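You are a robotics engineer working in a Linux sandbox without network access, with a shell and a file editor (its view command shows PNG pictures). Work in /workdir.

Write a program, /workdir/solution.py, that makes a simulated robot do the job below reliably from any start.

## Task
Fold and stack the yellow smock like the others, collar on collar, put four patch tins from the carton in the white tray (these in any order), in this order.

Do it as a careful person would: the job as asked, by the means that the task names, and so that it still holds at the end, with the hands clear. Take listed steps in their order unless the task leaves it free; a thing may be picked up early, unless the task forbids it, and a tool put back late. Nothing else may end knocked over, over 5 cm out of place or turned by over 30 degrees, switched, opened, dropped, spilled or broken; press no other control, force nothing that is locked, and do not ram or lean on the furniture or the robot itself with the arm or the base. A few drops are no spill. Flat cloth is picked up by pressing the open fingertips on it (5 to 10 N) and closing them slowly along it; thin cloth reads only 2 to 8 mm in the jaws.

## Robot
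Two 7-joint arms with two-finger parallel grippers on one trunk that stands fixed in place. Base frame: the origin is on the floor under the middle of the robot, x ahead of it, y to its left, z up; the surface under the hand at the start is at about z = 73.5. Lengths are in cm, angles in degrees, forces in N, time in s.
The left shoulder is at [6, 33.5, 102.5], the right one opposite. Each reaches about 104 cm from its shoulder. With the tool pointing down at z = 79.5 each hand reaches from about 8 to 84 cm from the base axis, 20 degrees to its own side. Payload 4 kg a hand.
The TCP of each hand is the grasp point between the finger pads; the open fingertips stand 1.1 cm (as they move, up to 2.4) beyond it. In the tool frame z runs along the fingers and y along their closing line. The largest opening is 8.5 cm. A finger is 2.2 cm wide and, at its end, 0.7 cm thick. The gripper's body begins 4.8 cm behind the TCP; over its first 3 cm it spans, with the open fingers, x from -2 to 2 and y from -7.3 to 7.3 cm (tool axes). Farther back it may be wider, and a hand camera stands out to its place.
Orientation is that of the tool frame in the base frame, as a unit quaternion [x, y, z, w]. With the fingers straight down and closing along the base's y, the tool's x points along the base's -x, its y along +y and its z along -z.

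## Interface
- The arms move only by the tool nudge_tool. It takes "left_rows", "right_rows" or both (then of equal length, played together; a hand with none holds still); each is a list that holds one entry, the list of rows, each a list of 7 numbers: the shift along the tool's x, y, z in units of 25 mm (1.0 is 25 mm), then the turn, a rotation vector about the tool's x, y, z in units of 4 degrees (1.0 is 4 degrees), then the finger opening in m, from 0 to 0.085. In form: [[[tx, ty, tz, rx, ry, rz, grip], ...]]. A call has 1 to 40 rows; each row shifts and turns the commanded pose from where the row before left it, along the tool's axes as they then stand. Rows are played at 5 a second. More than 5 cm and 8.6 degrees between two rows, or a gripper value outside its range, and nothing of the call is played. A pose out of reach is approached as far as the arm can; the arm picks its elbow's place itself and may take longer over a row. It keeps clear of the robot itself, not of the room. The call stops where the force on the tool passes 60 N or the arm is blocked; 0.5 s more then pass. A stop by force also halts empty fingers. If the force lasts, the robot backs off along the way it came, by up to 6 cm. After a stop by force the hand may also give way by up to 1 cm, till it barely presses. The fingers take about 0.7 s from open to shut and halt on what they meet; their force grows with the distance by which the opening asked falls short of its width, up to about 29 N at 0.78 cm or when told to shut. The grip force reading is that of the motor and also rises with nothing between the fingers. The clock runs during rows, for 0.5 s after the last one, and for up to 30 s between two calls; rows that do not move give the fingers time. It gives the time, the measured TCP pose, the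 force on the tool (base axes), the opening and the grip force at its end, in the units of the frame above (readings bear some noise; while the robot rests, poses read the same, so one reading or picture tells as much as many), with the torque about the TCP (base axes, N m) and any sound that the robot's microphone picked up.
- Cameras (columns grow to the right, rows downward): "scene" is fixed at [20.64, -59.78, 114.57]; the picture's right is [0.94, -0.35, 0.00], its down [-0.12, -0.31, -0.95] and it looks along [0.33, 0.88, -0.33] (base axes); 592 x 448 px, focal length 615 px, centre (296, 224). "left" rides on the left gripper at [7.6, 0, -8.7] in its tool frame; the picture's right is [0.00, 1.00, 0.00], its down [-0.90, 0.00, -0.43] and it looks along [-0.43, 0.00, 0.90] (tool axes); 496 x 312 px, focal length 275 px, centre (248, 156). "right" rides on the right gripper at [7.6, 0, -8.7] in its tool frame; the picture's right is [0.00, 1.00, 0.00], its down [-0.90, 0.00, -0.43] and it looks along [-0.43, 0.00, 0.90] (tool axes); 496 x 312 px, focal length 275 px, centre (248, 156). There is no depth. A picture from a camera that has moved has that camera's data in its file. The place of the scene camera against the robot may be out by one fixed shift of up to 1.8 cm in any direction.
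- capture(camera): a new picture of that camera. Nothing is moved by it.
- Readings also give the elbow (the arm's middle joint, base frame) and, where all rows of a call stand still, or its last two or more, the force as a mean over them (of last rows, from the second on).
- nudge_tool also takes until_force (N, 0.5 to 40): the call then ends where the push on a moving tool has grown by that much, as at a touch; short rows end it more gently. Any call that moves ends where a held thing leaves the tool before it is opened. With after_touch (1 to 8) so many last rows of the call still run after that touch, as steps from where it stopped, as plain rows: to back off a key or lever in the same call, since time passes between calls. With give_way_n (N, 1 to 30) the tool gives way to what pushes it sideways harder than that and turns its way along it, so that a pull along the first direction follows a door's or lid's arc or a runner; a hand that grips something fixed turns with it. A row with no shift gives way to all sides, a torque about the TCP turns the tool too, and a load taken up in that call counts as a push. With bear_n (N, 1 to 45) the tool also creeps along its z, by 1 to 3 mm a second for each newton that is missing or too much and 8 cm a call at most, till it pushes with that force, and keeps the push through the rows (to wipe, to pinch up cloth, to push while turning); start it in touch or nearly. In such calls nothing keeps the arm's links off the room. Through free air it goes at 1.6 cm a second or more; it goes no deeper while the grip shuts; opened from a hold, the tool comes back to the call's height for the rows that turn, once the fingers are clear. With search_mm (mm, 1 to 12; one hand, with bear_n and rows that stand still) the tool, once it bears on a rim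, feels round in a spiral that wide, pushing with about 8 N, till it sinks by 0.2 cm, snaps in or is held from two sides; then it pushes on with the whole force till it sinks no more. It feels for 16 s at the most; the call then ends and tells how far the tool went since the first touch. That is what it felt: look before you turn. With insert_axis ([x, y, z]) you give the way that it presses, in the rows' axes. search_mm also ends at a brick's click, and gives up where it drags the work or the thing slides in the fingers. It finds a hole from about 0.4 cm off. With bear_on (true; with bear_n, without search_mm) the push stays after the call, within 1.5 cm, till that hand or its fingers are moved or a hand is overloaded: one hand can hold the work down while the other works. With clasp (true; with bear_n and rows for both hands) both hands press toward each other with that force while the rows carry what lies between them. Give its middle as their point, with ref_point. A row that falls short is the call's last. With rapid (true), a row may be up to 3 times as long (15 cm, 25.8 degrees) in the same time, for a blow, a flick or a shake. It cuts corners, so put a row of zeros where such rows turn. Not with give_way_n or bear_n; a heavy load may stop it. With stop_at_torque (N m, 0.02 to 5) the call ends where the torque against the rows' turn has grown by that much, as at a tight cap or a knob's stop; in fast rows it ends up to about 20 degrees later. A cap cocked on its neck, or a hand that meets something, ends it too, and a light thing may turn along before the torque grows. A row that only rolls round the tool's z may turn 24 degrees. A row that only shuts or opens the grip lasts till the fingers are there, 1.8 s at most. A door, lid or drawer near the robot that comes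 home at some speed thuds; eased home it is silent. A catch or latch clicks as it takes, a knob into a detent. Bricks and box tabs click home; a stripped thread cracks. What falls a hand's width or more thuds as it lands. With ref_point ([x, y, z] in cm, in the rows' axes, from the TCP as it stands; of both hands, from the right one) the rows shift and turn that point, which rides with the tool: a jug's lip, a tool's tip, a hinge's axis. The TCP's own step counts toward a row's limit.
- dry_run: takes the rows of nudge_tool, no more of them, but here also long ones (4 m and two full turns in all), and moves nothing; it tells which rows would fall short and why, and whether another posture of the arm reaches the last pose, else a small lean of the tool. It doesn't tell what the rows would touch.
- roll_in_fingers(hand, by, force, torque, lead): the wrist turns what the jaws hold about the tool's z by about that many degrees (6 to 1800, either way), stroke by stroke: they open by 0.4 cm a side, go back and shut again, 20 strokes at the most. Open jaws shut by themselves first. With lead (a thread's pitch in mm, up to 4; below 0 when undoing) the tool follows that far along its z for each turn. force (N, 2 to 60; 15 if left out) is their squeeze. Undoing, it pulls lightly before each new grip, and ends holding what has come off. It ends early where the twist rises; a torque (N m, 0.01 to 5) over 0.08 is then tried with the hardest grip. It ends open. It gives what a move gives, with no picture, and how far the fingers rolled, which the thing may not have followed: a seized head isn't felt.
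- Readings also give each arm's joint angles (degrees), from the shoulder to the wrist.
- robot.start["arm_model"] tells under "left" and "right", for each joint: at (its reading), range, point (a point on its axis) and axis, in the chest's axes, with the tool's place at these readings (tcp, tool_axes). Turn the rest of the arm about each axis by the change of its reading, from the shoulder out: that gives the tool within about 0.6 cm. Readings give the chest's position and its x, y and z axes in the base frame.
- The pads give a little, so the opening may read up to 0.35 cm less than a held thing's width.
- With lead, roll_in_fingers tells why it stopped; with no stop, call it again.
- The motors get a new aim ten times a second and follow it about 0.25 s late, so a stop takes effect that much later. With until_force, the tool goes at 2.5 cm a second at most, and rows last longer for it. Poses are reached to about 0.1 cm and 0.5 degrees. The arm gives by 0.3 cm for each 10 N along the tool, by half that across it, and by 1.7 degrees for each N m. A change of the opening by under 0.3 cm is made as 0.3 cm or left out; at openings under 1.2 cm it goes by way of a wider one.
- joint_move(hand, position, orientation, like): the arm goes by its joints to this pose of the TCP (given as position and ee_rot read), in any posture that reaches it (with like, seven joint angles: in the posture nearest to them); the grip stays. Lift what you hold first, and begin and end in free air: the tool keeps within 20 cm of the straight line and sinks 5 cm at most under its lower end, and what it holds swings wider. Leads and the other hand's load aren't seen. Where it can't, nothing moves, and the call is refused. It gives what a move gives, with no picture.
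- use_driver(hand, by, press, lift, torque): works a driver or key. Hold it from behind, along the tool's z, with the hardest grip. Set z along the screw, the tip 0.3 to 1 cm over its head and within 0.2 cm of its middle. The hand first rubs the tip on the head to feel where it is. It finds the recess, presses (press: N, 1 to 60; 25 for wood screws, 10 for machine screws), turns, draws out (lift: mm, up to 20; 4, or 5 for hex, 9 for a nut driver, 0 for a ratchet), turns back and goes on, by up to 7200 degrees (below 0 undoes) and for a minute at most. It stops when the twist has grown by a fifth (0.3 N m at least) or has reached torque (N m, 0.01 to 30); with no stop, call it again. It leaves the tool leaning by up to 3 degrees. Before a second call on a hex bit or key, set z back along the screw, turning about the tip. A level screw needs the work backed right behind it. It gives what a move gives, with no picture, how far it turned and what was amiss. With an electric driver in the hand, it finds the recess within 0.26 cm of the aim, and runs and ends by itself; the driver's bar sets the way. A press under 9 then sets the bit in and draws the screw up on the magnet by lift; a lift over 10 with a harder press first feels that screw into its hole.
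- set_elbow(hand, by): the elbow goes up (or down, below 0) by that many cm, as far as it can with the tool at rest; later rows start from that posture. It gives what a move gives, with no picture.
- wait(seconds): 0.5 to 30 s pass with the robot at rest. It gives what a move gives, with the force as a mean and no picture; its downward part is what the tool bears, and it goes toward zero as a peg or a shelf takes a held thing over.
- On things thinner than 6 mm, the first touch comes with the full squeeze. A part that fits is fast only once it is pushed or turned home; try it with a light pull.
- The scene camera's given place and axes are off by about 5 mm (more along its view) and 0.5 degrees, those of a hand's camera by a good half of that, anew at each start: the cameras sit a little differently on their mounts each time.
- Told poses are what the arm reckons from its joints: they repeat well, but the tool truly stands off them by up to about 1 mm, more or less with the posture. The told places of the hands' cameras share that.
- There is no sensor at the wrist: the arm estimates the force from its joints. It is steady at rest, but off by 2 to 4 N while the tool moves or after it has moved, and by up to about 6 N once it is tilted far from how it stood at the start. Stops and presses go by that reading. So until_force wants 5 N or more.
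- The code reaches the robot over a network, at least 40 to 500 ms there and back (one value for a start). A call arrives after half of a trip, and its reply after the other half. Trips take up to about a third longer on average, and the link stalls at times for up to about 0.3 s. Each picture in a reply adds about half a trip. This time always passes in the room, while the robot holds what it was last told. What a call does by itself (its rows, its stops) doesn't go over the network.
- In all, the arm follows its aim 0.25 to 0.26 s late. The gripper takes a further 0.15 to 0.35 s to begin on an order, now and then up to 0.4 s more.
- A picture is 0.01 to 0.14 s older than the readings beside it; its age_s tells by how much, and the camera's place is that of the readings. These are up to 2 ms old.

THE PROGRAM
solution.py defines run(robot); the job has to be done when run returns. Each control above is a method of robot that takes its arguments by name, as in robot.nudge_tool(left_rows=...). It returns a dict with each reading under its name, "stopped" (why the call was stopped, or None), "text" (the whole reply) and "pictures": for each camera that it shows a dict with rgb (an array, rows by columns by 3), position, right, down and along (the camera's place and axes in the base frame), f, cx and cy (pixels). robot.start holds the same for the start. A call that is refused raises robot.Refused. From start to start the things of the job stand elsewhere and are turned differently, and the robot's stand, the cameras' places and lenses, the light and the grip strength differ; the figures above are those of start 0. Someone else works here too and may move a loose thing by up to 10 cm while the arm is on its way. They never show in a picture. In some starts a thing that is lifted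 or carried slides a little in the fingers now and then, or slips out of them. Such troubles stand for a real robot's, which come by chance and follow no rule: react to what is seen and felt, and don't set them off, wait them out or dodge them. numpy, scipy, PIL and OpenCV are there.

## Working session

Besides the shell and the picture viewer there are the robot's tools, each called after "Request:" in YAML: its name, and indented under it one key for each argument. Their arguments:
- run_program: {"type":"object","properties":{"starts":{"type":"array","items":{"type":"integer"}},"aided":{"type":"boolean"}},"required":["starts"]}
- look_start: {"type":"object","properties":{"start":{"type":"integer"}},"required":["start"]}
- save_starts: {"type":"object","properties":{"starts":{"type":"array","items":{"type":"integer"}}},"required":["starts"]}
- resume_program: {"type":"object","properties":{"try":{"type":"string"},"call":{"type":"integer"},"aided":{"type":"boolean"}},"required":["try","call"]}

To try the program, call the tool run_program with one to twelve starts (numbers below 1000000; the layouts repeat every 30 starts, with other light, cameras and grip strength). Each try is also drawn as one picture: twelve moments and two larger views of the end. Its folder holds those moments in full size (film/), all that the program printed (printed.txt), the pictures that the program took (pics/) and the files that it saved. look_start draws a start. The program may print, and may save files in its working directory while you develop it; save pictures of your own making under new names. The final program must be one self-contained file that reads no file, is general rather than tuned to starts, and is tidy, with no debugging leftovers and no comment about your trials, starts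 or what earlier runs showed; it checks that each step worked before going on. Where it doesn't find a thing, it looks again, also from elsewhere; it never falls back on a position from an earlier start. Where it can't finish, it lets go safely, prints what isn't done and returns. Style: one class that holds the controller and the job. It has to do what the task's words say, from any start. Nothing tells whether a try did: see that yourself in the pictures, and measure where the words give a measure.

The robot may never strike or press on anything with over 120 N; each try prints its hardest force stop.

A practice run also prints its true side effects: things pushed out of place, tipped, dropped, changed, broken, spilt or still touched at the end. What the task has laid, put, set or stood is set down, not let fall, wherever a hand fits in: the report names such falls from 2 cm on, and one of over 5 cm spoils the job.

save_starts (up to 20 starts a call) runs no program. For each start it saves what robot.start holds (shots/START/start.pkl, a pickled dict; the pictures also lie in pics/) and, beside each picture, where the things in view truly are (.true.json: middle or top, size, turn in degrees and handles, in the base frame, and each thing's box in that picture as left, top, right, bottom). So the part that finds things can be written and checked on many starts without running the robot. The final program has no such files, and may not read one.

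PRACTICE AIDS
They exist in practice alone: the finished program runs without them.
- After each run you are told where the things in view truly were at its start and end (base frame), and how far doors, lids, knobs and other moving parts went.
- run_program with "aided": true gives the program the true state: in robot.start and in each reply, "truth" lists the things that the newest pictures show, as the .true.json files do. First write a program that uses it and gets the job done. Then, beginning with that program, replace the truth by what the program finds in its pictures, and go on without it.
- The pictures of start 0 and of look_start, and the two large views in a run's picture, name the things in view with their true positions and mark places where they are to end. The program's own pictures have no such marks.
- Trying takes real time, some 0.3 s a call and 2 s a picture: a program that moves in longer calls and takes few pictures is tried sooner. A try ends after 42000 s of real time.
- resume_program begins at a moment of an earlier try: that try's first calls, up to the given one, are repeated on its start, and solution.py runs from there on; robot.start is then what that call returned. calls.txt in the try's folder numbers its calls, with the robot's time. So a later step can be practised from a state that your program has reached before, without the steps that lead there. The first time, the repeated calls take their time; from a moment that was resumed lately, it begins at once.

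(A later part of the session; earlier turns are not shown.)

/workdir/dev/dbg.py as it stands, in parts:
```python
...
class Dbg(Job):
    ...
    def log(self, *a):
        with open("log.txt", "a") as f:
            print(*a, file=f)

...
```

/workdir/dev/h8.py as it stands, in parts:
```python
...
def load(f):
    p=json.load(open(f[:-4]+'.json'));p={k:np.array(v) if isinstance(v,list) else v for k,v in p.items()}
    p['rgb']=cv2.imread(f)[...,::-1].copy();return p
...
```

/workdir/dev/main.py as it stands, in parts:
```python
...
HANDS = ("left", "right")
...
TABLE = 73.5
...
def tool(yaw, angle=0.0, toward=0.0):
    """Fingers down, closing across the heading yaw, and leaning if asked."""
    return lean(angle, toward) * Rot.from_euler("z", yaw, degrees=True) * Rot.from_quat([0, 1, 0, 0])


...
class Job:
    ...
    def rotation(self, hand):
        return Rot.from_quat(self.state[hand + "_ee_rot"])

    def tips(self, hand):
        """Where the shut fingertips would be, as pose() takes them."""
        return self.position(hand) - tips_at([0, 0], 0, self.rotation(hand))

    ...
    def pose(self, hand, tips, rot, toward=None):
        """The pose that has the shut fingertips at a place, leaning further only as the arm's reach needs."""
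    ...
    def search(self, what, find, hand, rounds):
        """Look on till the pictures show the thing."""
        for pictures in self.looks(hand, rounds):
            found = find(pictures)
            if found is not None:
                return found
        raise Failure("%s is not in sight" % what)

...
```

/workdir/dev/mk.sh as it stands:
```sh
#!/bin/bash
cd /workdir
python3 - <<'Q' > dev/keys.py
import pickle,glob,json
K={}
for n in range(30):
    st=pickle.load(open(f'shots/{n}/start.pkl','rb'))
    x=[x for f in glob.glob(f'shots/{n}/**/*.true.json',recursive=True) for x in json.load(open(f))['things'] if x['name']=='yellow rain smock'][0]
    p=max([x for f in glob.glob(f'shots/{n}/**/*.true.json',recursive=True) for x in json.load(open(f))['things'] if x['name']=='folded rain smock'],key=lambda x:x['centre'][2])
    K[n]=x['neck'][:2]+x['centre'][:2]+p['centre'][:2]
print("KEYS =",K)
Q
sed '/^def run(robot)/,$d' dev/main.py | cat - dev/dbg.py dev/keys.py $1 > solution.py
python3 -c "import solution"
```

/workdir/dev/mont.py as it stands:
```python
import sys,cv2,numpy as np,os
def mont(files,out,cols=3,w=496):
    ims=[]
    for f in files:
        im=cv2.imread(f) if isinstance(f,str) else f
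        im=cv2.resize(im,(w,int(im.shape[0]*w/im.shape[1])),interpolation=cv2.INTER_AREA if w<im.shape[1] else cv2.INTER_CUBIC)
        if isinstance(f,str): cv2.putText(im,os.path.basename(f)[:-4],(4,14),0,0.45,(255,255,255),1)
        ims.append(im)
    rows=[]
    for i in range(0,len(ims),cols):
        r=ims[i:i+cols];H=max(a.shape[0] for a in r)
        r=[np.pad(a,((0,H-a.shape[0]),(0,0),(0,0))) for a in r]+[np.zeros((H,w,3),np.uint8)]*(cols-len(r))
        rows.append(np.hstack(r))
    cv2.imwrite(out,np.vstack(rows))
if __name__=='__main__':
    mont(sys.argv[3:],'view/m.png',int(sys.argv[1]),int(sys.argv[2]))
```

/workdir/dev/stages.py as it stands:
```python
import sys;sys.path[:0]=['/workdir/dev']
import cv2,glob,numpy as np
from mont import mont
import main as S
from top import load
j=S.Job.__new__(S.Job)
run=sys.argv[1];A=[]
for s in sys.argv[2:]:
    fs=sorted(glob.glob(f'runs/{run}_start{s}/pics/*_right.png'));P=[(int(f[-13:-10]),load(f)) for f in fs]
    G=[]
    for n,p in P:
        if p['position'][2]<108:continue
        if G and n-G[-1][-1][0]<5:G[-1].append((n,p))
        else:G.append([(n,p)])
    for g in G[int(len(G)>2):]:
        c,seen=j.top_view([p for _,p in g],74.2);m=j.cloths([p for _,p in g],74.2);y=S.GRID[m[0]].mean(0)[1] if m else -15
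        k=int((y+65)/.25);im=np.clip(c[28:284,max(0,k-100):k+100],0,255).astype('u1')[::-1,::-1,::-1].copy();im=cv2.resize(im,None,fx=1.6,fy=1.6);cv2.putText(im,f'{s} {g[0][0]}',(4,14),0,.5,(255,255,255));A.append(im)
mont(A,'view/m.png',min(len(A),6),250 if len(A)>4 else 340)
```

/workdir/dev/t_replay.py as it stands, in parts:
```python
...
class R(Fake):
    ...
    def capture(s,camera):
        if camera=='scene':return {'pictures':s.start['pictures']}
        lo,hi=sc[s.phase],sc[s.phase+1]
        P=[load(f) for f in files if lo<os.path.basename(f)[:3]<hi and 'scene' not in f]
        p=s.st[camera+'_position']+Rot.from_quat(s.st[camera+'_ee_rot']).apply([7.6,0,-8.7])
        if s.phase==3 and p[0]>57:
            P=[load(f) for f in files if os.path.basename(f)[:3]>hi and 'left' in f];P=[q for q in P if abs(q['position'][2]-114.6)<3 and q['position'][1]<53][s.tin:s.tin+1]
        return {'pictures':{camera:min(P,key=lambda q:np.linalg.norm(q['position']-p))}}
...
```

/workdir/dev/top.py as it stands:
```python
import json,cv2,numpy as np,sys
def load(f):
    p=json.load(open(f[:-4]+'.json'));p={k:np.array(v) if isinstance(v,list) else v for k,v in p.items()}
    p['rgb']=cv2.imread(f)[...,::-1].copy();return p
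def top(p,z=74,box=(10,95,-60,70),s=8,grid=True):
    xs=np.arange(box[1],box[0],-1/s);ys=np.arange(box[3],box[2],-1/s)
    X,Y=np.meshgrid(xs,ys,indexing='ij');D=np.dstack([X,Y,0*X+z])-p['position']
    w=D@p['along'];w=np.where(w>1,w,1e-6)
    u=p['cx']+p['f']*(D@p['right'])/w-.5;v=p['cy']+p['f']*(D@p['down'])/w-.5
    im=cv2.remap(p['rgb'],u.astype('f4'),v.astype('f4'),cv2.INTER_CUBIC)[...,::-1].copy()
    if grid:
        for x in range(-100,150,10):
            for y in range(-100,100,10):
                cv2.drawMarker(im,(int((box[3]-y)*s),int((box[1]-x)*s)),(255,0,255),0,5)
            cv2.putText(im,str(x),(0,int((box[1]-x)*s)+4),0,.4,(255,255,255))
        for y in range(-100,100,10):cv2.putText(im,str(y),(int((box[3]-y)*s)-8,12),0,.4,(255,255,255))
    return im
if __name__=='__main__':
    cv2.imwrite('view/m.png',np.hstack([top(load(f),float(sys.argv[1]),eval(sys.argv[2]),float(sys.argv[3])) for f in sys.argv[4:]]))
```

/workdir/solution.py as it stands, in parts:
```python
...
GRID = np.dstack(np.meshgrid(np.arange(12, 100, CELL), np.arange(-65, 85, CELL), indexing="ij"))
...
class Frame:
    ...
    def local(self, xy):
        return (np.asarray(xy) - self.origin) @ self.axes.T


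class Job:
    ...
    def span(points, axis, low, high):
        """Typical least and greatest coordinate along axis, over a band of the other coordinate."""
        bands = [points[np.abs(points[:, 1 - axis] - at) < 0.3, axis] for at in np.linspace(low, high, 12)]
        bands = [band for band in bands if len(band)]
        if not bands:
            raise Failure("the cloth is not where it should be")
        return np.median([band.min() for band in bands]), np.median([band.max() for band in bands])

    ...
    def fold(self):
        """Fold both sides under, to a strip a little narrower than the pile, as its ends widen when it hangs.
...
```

```bash
cd /workdir; cp dev/main.py solution.py; cp dev/main.py dev/main_019.py; python3 dev/piles.py 019 182 185 189 193 197 198 199 200 203 204 208 209; for s in 182 185 189 193 197 198 199 200 203 204 208 209; do echo $s $(grep -c "NOTE edges" runs/019_start$s/log.txt) $(grep "NOTE edges" runs/019_start$s/log.txt | head -1 | sed 's/.*\], \[//; s/,//g' | cut -c1-25) $(grep "NOTE take" runs/019_start$s/log.txt | awk '{printf "%s%s ", $3, substr($5,1,1)}') $(grep -c "SHORT.*reach" runs/019_start$s/log.txt); done
```

```text
182 u -14.6 11.8 v -12.8 11.4 size [26.4 24.1] typ v [-12.   10.7]
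185 u -14.9 12.1 v -12.8 11.8 size [27.1 24.7] typ v [-12.5  11.2]
189 u -12.9 13.6 v -13.0 12.7 size [26.5 25.7] typ v [-11.6  11.3]
193 u -13.0 12.8 v -11.5 11.8 size [25.8 23.3] typ v [-11.3  11. ]
197 u -13.9 13.0 v -12.0 12.1 size [26.9 24.2] typ v [-11.8  11.4]
198 u -13.0 13.4 v -11.0 12.6 size [26.4 23.5] typ v [-10.8  11.5]
199 u -14.2 13.0 v -12.4 11.6 size [27.2 23.9] typ v [-11.5  11.1]
200 u -13.2 13.5 v -11.0 12.7 size [26.6 23.7] typ v [-10.8  11.7]
203 u -14.6 13.1 v -13.4 11.4 size [27.8 24.8] typ v [-12.   11.1]
204 u -14.6 11.9 v -11.2 12.0 size [26.5 23.2] typ v [-11.   11.5]
208 u -15.2 12.5 v -12.3 11.7 size [27.7 24. ] typ v [-11.5  11.3]
209 u -14.2 12.5 v -11.7 11.8 size [26.8 23.5] typ v [-11.2  11. ]
182 2 9.1 9.2 9.1 8.6 8.1]] 1 (90,T 0
185 2 18.4 18.3 18.3 23.9 26.9] (90,F (90,T (90,T (0,F 0
189 2 16.1 19.1 19.3 23.8 26.5] (0,T 0
193 3 8.9 9.0 9.1 8.9 8.3]] 1 (0,F (0,T (90,T 0
197 2 8.9 8.6 8.4 8.0 7.7]] 7 (90,T (90,T 0
198 2 8.6 8.4 8.2 8.1 8.2]] 4 (180,T (90,T (180,T (90,F (180,T (90,T (180,T (180,T (90,T 0
199 2 16.6 18.8 19.6 23.7 26.4] (180,T (90,T (180,T (90,T 0
200 2 8.8 8.6 8.5 8.3 8.2]] -2 (90,T (180,T (90,T 0
203 2 16.1 18.5 19.3 23.9 26.7] (90,T (180,T (180,T (180,T (90,T 0
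204 2 18.5 18.3 18.5 23.9 26.7] (90,T (0,F 0
208 2 17.6 19.7 18.7 23.9 26.5] (180,T (90,T (180,T (90,T 0
209 2 17.9 17.9 17.9 23.2 26.1] (90,T (90,T 0
```

View /workdir/view/m.png

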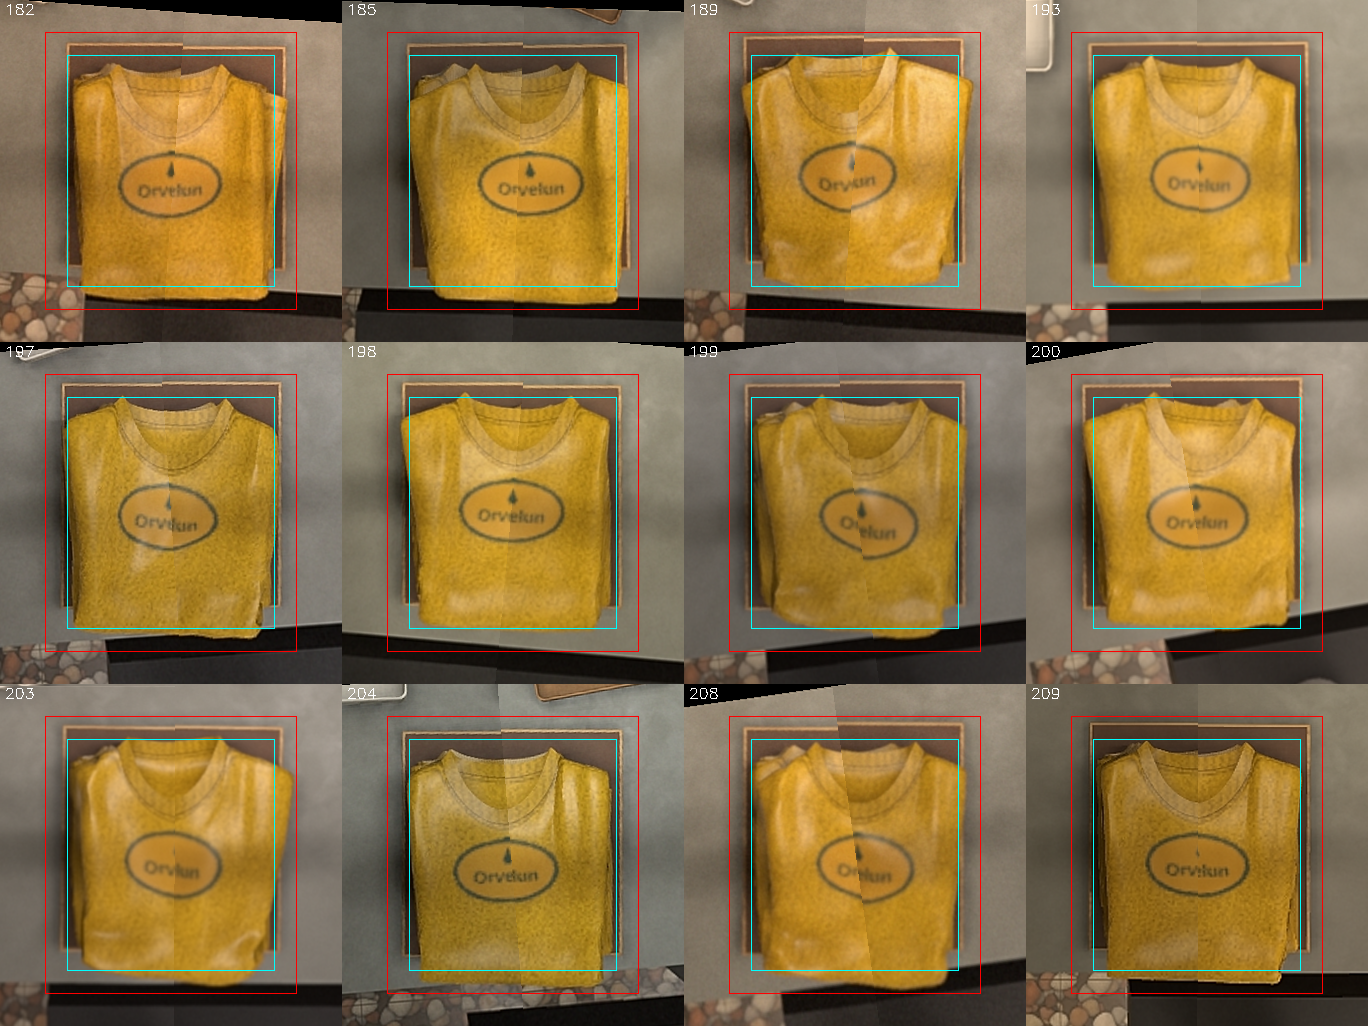

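```bash
cd /workdir
sed -i "s/_right.png'));P/_right.png'))[1:];P/; s/for g in G\[int(len(G)>2):\]:/for g in G[-2:]:/" dev/stages.py; python3 dev/stages.py 019 189 199 203 208 204 209; for s in 189 199 203 208 204 209 185; do echo $s; grep -A9 -m1 " o0\.[0-9]* J.* o0\.[0-9]* J" runs/019_start$s/log.txt | grep -v "^jump\|NOTE" | head -4 | sed 's/ F\[[^]]*\]//g; s/ J\[[^]]*\]//g; s/real [0-9]*//' | tr '\n' ' '; echo; done
```

```text
189
[54.4 +3.5s ] l[72.0, -3.9, 76.4] o0.79 r[29.8, -3.9, 76.2] o0.32  [63.1 +8.7s ] l[22.0, 8.0, 114.6] o0.29 r[63.5, 8.3, 115.2] o0.32  [67.4 +4.3s ] l[28.8, -4.5, 90.5] o0.32 r[70.6, -1.4, 97.4] o0.32  [71.8 +4.4s ] l[28.5, -32.1, 76.9] o0.32 r[71.0, -31.7, 76.9] o0.32  
199
[51.5 +6.6s ] l[71.6, -2.3, 76.3] o0.73 r[29.6, -5.0, 76.2] o0.4  [59.6 +8.1s ] l[22.2, 7.7, 114.3] o0.26 r[63.4, 8.2, 114.6] o0.36  [63.4 +3.8s ] l[28.8, -4.6, 90.4] o0.26 r[70.4, -1.4, 97.3] o0.36  [67.5 +4.1s ] l[28.5, -31.9, 76.9] o0.26 r[70.9, -31.5, 76.7] o0.36  
203
[62.7 +10.8s ] l[71.6, -8.4, 76.3] o0.29 r[29.4, -9.1, 76.2] o0.4  [71.8 +9.1s ] l[22.2, 7.0, 114.4] o0.23 r[63.6, 7.1, 114.8] o0.36  [76.0 +4.2s ] l[28.7, -5.4, 90.2] o0.23 r[70.3, -2.1, 97.2] o0.36  [80.2 +4.2s ] l[28.4, -33.1, 77.0] o0.23 r[70.8, -32.7, 76.9] o0.36  
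208
[53.7 +7.0s ] l[72.0, -3.6, 76.2] o0.8 r[29.7, -3.7, 76.1] o0.4  [63.0 +9.3s ] l[22.4, 8.3, 114.7] o0.27 r[63.6, 8.0, 114.8] o0.36  [67.0 +4.0s ] l[28.8, -4.3, 90.4] o0.32 r[70.5, -1.0, 97.5] o0.36  [71.1 +4.1s ] l[28.4, -32.0, 77.1] o0.32 r[70.8, -31.5, 76.8] o0.36  
204
[54.2 +3.6s ] l[77.7, 5.6, 76.2] o0.36 r[35.0, 6.7, 76.2] o0.33  [62.8 +8.6s ] l[22.0, 18.1, 115.1] o0.33 r[63.4, 18.5, 115.0] o0.33  [67.0 +4.2s ] l[28.7, 5.6, 90.8] o0.33 r[70.5, 8.8, 97.9] o0.33  [71.1 +4.1s ] l[28.4, -22.3, 77.1] o0.33 r[71.5, -21.9, 76.9] o0.33  
209
[53.5 +6.7s ] l[72.6, -4.7, 76.2] o0.39 r[30.5, -3.5, 76.2] o0.39  [61.9 +8.4s ] l[22.3, 7.5, 114.1] o0.36 r[63.3, 7.6, 114.5] o0.39  [66.0 +4.1s ] l[28.8, -5.2, 90.3] o0.36 r[70.3, -1.9, 97.0] o0.39  [70.1 +4.1s ] l[28.5, -32.5, 77.1] o0.36 r[70.9, -32.0, 76.8] o0.39  
185
[67.9 +7.8s ] l[71.4, -6.6, 76.3] o0.73 r[29.2, -10.3, 76.2] o0.35  [77.3 +9.4s ] l[22.3, 7.9, 115.1] o0.28 r[63.7, 7.6, 115.3] o0.32  [81.7 +4.4s ] l[28.9, -5.2, 90.5] o0.28 r[70.4, -2.1, 97.4] o0.32  [86.3 +4.6s ] l[28.5, -33.0, 77.0] o0.28 r[71.1, -32.6, 76.9] o0.32  
```

View /workdir/view/m.png

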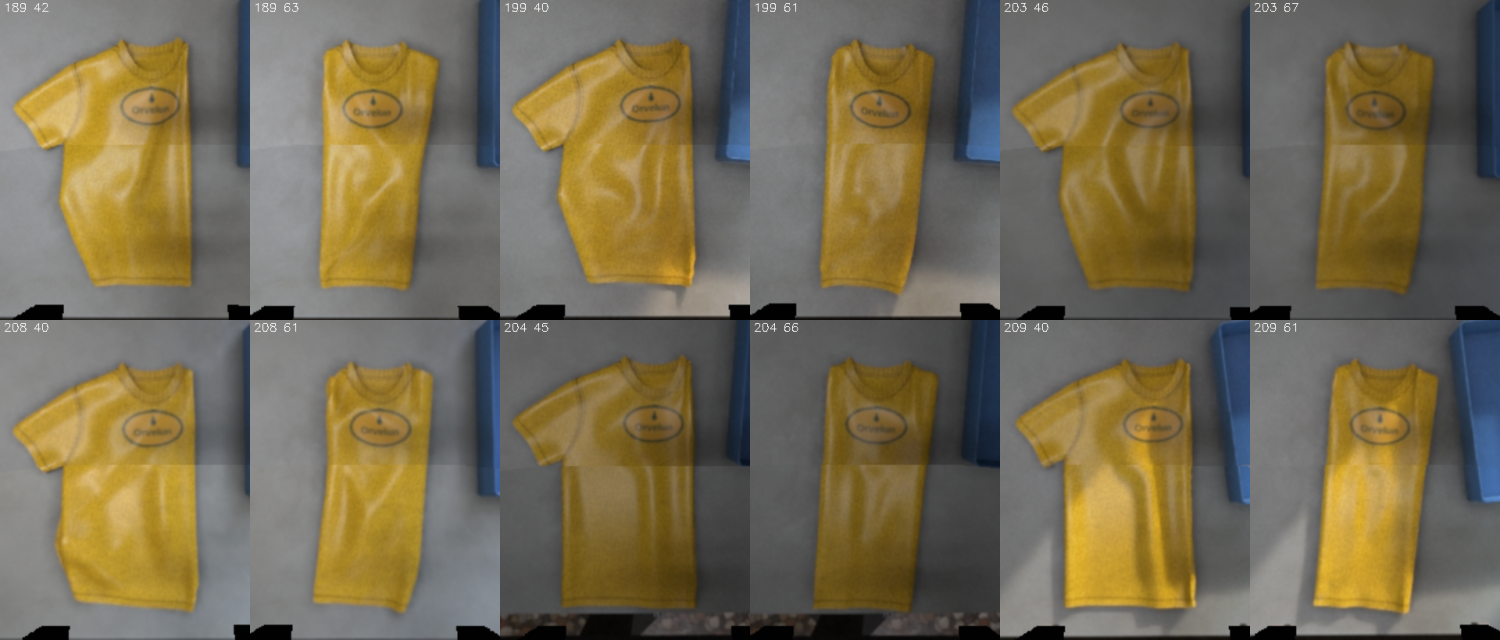

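```bash
cd /workdir; for s in 189 203 199 208; do t=$(grep -A3 -m1 " o0\.[0-9]* J.* o0\.[0-9]* J" runs/019_start$s/log.txt | sed -n 2p | cut -c2-5); echo $s $t $(grep " $t s" runs/019_start$s/calls.txt); done
cat > dev/h10.py <<'Q'
import pickle
def run(robot):
    class R:
        start = {**pickle.load(open('/workdir/shots/9/start.pkl', 'rb')), **robot.start}
        def __getattr__(s, k): return getattr(robot, k)
    j = Dbg(R()); j.grip = {h: 0 for h in HANDS}
    hang = 35.55
    t0 = {h: j.tips(h) for h in HANDS}
    rots = {"left": tool(180), "right": tool(180, 15, 0)}
    rots["left"] = j.pose("left", np.r_[t0["left"][:2], TABLE], j.rotation("left"), 0)[1]
    def st(out, hs):
        out, hs = np.broadcast_to(out, 2), np.broadcast_to(hs, 2)
        return 0, {h: np.array([(28.0, 69.0)[i] if 0 else t0[h][0], t0[h][1] - hang - out[i], TABLE + hs[i]]) for i, h in enumerate(HANDS)}
    def snap():
        for c in ("left", "scene"): robot.capture(camera=c)
    print({h: t0[h].round(1) for h in HANDS})
    snap()
    exec(open('/workdir/dev/variant.py').read(), {**globals(), **locals()})
Q
sed -n '/if turning:/,/self.release/p' dev/main.py | tail -14
```

```text
189 63.1 23 63.1 s nudge_tool
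203 71.8 27 71.8 s nudge_tool
199 59.6 23 59.6 s nudge_tool
208 63.0 23 63.0 s nudge_tool
        way = [station(start, -1, 3)]
        if turning:
            middle, hang = ends.mean(0), self.sleeve + v
            first = np.array([45, start.world(middle - [0, side * 12])[1]])
            last = np.array([43, base.world(middle - [0, side * hang])[1]])
            for part in np.linspace(0, 1, 9):
                turned = Frame([0, 0], start.angle + -start.angle % 360 * part)
                way.append(station(Frame(first + (last - first) * part - turned.world(middle), turned.angle), 0, hang + 2.5))
            self.carry(rots, way, 4)
            way = [station(base, -inward * hang, [height * hang - 6.5, height * hang])
                   for inward, height in ((0.82, 0.9), (0.55, 0.72), (0.42, 0.6))]
        self.carry(rots, way + [lifted], 3)
        self.carry(rots, lay)
        self.release(side * base.axes[1] * 2)
```

```bash
cd /workdir; cat > dev/h10.py <<'Q'
import glob, json, pickle
def load(f):
    p=json.load(open(f[:-4]+'.json'));p={k:np.array(v) if isinstance(v,list) else v for k,v in p.items()}
    p['rgb']=cv2.imread(f)[...,::-1].copy();return p
class Done(Exception): pass
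class Replay(Dbg):
    live, carries = False, 0
    def move(j, *a, **k): return super().move(*a, **k) if j.live else True
    def jump(j, *a, **k): return super().jump(*a, **k) if j.live else None
    def go(j, *a, **k): return super().go(*a, **k) if j.live else None
    def picture(j, cam): return super().picture(cam) if j.live else load(j.files[cam].pop(0))
    def pinch(j, *a, **k): return True
    def carry(j, rots, stations, step=2.5):
        j.carries += 1
        if j.carries == 1: return
        if j.carries == 2:
            j.live, j.grip = True, {h: 0 for h in HANDS}
            turn, tips = stations[-1]
            def st(out, hs):
                out, hs = np.broadcast_to(out, 2), np.broadcast_to(hs, 2)
                return turn, {h: np.array([tips[h][0], tips[h][1] - (22.85, 25.85)[i] - out[i], TABLE + hs[i]]) for i, h in enumerate(HANDS)}
            def snap(): [j.picture(c) for c in ("left", "scene")]
            snap()
            for leg in PATH:
                Job.carry(j, rots, [st(*a) for a in leg], 3); snap()
            stations = stations[-1:]
        super().carry(rots, stations, step)
    def track_smock(j, guess):
        super().track_smock(guess)
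        c = j.smock.local(GRID[j.mask])
        print("edges", np.array([j.span(c, 1, u, u + 4) for u in range(0, 35, 8)]).round(1).T.tolist(), round(j.smock.angle))
        raise Done
def run(robot):
    class R:
        start = {**pickle.load(open('/workdir/shots/%d/start.pkl' % (START % 30), 'rb')), **robot.start}
        def __getattr__(s, k): return getattr(robot, k)
    j = Replay(R())
    j.files = {h: sorted(glob.glob('/workdir/runs/019_start%d/pics/*_%s.png' % (START, h)))[1:] for h in HANDS}
    try: j.fold()
    except Done: pass
Q
cat > dev/var.sh <<'Q'
#!/bin/bash
# var.sh START PATH  => solution.py = resume harness for the lay-down after the turn
cd /workdir; (cat dev/h10.py; echo "START = $1"; echo "PATH = $2") > /tmp/h.py; bash dev/mk.sh /tmp/h.py
Q
bash dev/var.sh 189 "[[(-29.2,[25.5,32])],[(-24.4,[22.3,28.8])],[(-19.6,[19.1,25.6])],[(-14.9,[14.8,21.3])]]"
cat > /tmp/t.py <<'Q'
import sys,os;sys.path[:0]=['/workdir','/workdir/dev'];os.chdir('/tmp')
from fake import *
import solution as S
class R(Fake):
    Refused=KeyError
    def capture(s,**k): print('live');raise SystemExit
S.run(R(9))
Q
python3 /tmp/t.py
```

```text
live
```

Request:
resume_program:
  try: "019_start189"
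  call: 23
  aided: true

```text
start 189: the program ran to its end; ended at 107 s after 23 calls; force stops 0; side effects: none; picture: runs/020_start189/film.png
truly, at the start (base frame, cm): yellow rain smock middle [49.2, -12.0, 73.9], its own corners (two of the hem, then the upper outer ends) [[74.9, -30.4, 74.2], [75.3, 5.3, 74.7], [37.1, 15.3, 74.5], [36.5, -39.1, 74.5]], the middle of its top edge [26.8, -11.8, 73.7], 100% lying open; patch tin middle [75.0, 30.9, 75.2], turned -64.0 degrees; white tray top [67.1, 53.3, 73.9], turned -113.0 degrees; patch tin middle [66.7, 29.4, 75.2], turned -110.0 degrees; patch tin middle [76.6, 22.3, 75.2], turned -41.0 degrees; patch tin middle [68.3, 20.8, 75.2], turned -87.0 degrees; folded rain smock middle [39.2, 35.3, 79.6], turned -86.0 degrees; folded rain smock middle [39.1, 36.6, 77.5], turned -85.0 degrees; folded rain smock middle [38.9, 35.3, 75.6], turned -87.0 degrees; brown work board middle [39.4, 35.4, 74.0], turned -86.0 degrees; order tray middle [67.1, 53.3, 75.0], turned -113.0 degrees; carton middle [71.6, 25.8, 74.2], turned -80.0 degrees
truly, at the end (base frame, cm): yellow rain smock middle [52.6, -20.1, 74.4], its own corners (two of the hem, then the upper outer ends) [[30.7, -16.5, 73.7], [27.6, -24.2, 73.7], [63.7, -15.4, 74.1], [62.1, 0.4, 74.6]], the middle of its top edge [73.5, -25.7, 73.7], 68% lying open; patch tin middle [75.0, 30.9, 75.2], turned -64.0 degrees; white tray top [67.1, 53.3, 73.9], turned -113.0 degrees; patch tin middle [66.7, 29.4, 75.2], turned -110.0 degrees; patch tin middle [76.6, 22.3, 75.2], turned -41.0 degrees; patch tin middle [68.3, 20.8, 75.2], turned -87.0 degrees; folded rain smock middle [39.2, 35.3, 79.6], turned -86.0 degrees; folded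 rain smock middle [39.1, 36.6, 77.5], turned -85.0 degrees; folded rain smock middle [38.9, 35.3, 75.6], turned -87.0 degrees; brown work board middle [39.4, 35.4, 74.0], turned -86.0 degrees
edges [[-5.2, -5.6, -6.0, -6.5, -7.1], [15.2, 17.8, 20.0, 18.8, 26.5]] 3
```

```bash
cd /workdir; cp dev/main.py solution.py; d=runs/020_start189/pics; python3 dev/mont.py 5 290 $(ls $d/*_left.png | tail -5) $(ls $d/*_scene.png | tail -5)
```

```text
(no output)
```

View /workdir/view/m.png

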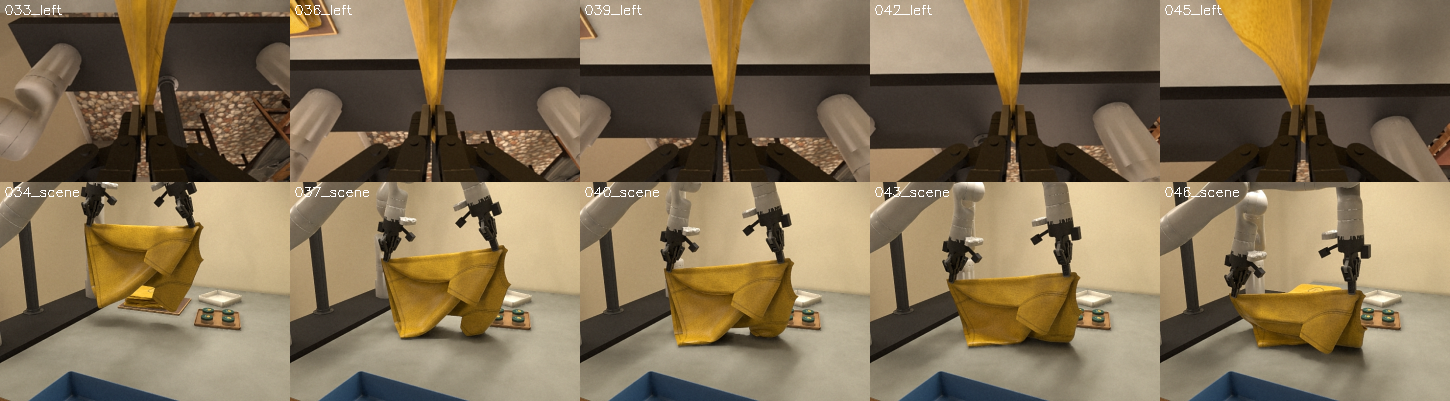

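```bash
cd /workdir; bash dev/var.sh 189 "[[([-37,-35],[25,33])],[([-26,-27],[23,29])],[([-14,-18],[21.5,24.5])],[([-13,-15],[16,21.3])]]"
```

```text
(no output)
```

Request:
resume_program:
  try: "019_start189"
  call: 23
  aided: true

```text
start 189: the program ran to its end; ended at 107 s after 23 calls; force stops 0; side effects: none; picture: runs/021_start189/film.png
truly, at the start (base frame, cm): yellow rain smock middle [49.2, -12.0, 73.9], its own corners (two of the hem, then the upper outer ends) [[74.9, -30.4, 74.2], [75.3, 5.3, 74.7], [37.1, 15.3, 74.5], [36.5, -39.1, 74.5]], the middle of its top edge [26.8, -11.8, 73.7], 100% lying open; patch tin middle [75.0, 30.9, 75.2], turned -64.0 degrees; white tray top [67.1, 53.3, 73.9], turned -113.0 degrees; patch tin middle [66.7, 29.4, 75.2], turned -110.0 degrees; patch tin middle [76.6, 22.3, 75.2], turned -41.0 degrees; patch tin middle [68.3, 20.8, 75.2], turned -87.0 degrees; folded rain smock middle [39.2, 35.3, 79.6], turned -86.0 degrees; folded rain smock middle [39.1, 36.6, 77.5], turned -85.0 degrees; folded rain smock middle [38.9, 35.3, 75.6], turned -87.0 degrees; brown work board middle [39.4, 35.4, 74.0], turned -86.0 degrees; order tray middle [67.1, 53.3, 75.0], turned -113.0 degrees; carton middle [71.6, 25.8, 74.2], turned -80.0 degrees
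truly, at the end (base frame, cm): yellow rain smock middle [52.7, -20.1, 74.5], its own corners (two of the hem, then the upper outer ends) [[30.2, -17.3, 73.7], [28.0, -24.4, 73.7], [62.6, -17.5, 75.2], [62.3, 0.6, 75.0]], the middle of its top edge [73.9, -25.5, 73.7], 69% lying open; patch tin middle [75.0, 30.9, 75.2], turned -64.0 degrees; white tray top [67.1, 53.3, 73.9], turned -113.0 degrees; patch tin middle [66.7, 29.4, 75.2], turned -110.0 degrees; patch tin middle [76.6, 22.3, 75.2], turned -41.0 degrees; patch tin middle [68.3, 20.8, 75.2], turned -87.0 degrees; folded rain smock middle [39.2, 35.3, 79.6], turned -86.0 degrees; folded rain smock middle [39.1, 36.6, 77.5], turned -85.0 degrees; folded rain smock middle [38.9, 35.3, 75.6], turned -87.0 degrees; brown work board middle [39.4, 35.4, 74.0], turned -86.0 degrees
edges [[-5.3, -5.8, -6.5, -6.8, -7.2], [15.4, 17.9, 20.0, 18.9, 26.2]] 4
```

```bash
cd /workdir; cp dev/main.py solution.py; d=$(ls -d runs/*_start* | tail -1)/pics; python3 dev/mont.py 6 240 $(ls $d/*_scene.png | tail -5) $(ls $d/*_right.png | tail -1)
```

```text
(no output)
```

View /workdir/view/m.png

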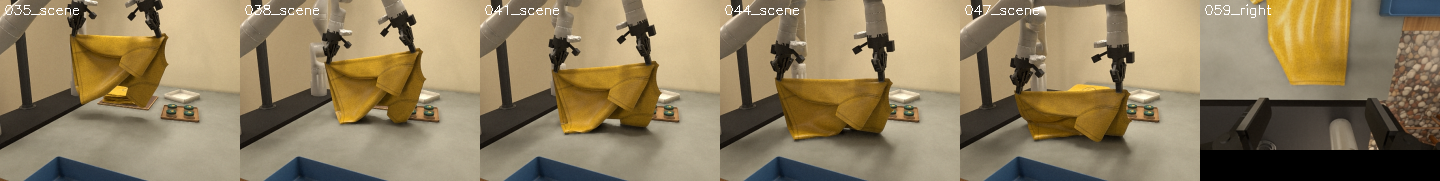

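```bash
cd /workdir; cat > /tmp/tab.py <<'Q'
import re,glob
T={3,4,5,6,8,9,11,14,19,21,22,23,24,27,28,29}
for f in sorted(glob.glob('/workdir/runs/01[129]_*/log.txt')):
    n=int(re.search(r'start(\d+)',f).group(1));L=open(f).read().split('\n')
    two=[(i,re.findall(r' o([\d.]+) ',l),l) for i,l in enumerate(L) if l.startswith('[') and ' r[' in l and ' l[' in l]
    held=[(i,o,l) for i,o,l in two if float(o[0])<1.5 and float(o[1])<1.5]
    if not held: continue
    g=[held[0]]
    for h in held[1:]:
        if h[0]-g[-1][0]<=2:g.append(h)
        else:break
    e=next((l for l in L if l.startswith('NOTE fold') or l.startswith('NOTE edges')),'')
    m=re.findall(r'-?\d+\.\d+',e.split('[[')[1] if '[[' in e else '')
    hem=m[5] if 'edges' in e else m[1] if m else '?'
    if n%30 in T: print(f[14:17],n,'L',[h[1][0] for h in g],'R',[h[1][1] for h in g][:2],'F',re.findall(r'F(\[[^]]*\])',g[1][2]),'dt',re.search(r'\+([\d.]+)s',g[0][2]).group(1),'hem',hem)
    elif f[14:17]!='011': print('   ',n,'L',[h[1][0] for h in g],end=';')
Q
python3 /tmp/tab.py | sed "s/'//g; s/, / /g"
```

```text
011 34 L [0.36 0.36 0.36 0.36] R [0.72 0.4] F [[1.5 0.8 -1.4] [-3.1 -2.2 -1.5]] dt 7.1 hem 18.1
011 35 L [0.69 0.28 0.28 0.28] R [0.37 0.37] F [[0.9 0.6 -0.8] [-1.4 0.7 -0.4]] dt 6.7 hem 17.5
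011 36 L [0.82 0.33 0.33 0.33] R [0.36 0.33] F [[1.4 -0.1 -1.2] [0.0 0.3 -2.1]] dt 2.8 hem 16.0
011 38 L [0.29 0.29 0.29 0.29 0.29] R [0.33 0.29] F [[2.1 -0.3 -0.2] [-2.0 -1.4 -1.4]] dt 3.5 hem 18.2
011 54 L [0.44 0.32 0.32 0.32] R [0.68 0.32] F [[5.8 1.0 1.9] [-1.8 -0.8 0.9]] dt 2.5 hem 18.3
    62 L [0.68 0.65 0.65];012 65 L [0.38 0.35 0.35 0.35] R [0.35 0.32] F [[0.5 0.3 0.5] [-3.9 -0.6 -0.7]] dt 6.9 hem 17.9
012 66 L [0.38 0.35 0.35 0.35] R [0.8 0.38] F [[2.2 1.0 0.8] [-1.4 -0.5 -1.5]] dt 2.9 hem 17.8
    67 L [0.41 0.41 0.41];012 69 L [0.35 0.32 0.32 0.32] R [0.35 0.35] F [[1.6 -0.2 -0.7] [-0.4 0.5 -1.6]] dt 2.9 hem 17.9
012 71 L [0.76 0.28 0.28 0.32] R [0.4 0.36] F [[0.4 -0.2 1.0] [-1.6 -0.1 -0.6]] dt 6.8 hem 18.2
    73 L [0.36 0.36 0.36];012 74 L [0.38 0.35 0.35 0.35] R [0.7 0.32] F [[2.4 0.8 -1.7] [-1.4 0.6 -1.2]] dt 7.4 hem 17.9
    76 L [0.8 0.76 0.76];    78 L [0.79 0.79 0.79];012 79 L [0.36 0.32 0.32 0.32] R [0.36 0.36] F [[3.2 1.8 0.7] [-1.0 0.6 -0.2]] dt 6.8 hem 18.2
    86 L [0.82 0.82 0.82];    182 L [0.25 0.25 0.25];019 185 L [0.73 0.28 0.28 0.28] R [0.35 0.32] F [[2.0 -0.1 -1.0] [-1.5 0.7 -0.8]] dt 7.8 hem 18.4
019 189 L [0.79 0.29 0.32 0.32] R [0.32 0.32] F [[2.9 0.2 -1.4] [-1.2 -1.8 -0.4]] dt 3.5 hem 16.1
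    193 L [0.81 0.81 0.81];    197 L [0.85 0.8 0.8];    198 L [0.65 0.6 0.6];019 199 L [0.73 0.26 0.26 0.26] R [0.4 0.36] F [[1.1 -0.7 -0.9] [0.5 1.5 -0.3]] dt 6.6 hem 16.6
    200 L [0.36 0.36 0.36];019 203 L [0.29 0.23 0.23 0.23] R [0.4 0.36] F [[2.5 2.0 1.6] [-1.1 -0.8 -0.3]] dt 10.8 hem 16.1
019 204 L [0.36 0.33 0.33 0.33] R [0.33 0.33] F [[3.6 0.0 -1.3] [-1.6 -0.8 -0.9]] dt 3.6 hem 18.5
019 208 L [0.8 0.27 0.32 0.32] R [0.4 0.36] F [[1.0 1.2 -2.0] [-0.9 -0.7 -1.9]] dt 7.0 hem 17.6
019 209 L [0.39 0.36 0.36 0.36] R [0.39 0.39] F [[3.8 0.4 -1.7] [-3.5 -1.4 -2.9]] dt 6.7 hem 17.9
```

```bash
cd /workdir; diff dev/main.py solution.py && echo same; wc -l solution.py; ls; ls dev
```

```text
same
905 solution.py
dev
pics
runs
shots
solution.py
start0
view
am.py
base.py
dbg.py
e1.py
e2.py
e3.py
edges.py
ends.py
ext.py
fake.py
folds.py
h0.py
h1.py
h10.py
h2.py
h3.py
h4.py
h5.py
h6.py
h7.py
h8.py
h9.py
keys.py
kin.py
lay.pkl
main.py
main_009.py
main_010.py
main_011.py
main_012.py
main_014.py
main_016.py
main_019.py
mk.sh
mont.py
notes.sh
piles.py
stages.py
summ.py
summ.txt
t_clear.py
t_col.py
t_edge.py
t_fake.py
t_fit.py
t_kin.py
t_norm.py
t_pile.py
t_replay.py
t_round.py
t_teal.py
t_tins.py
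t_tray.py
top.py
var.sh
```

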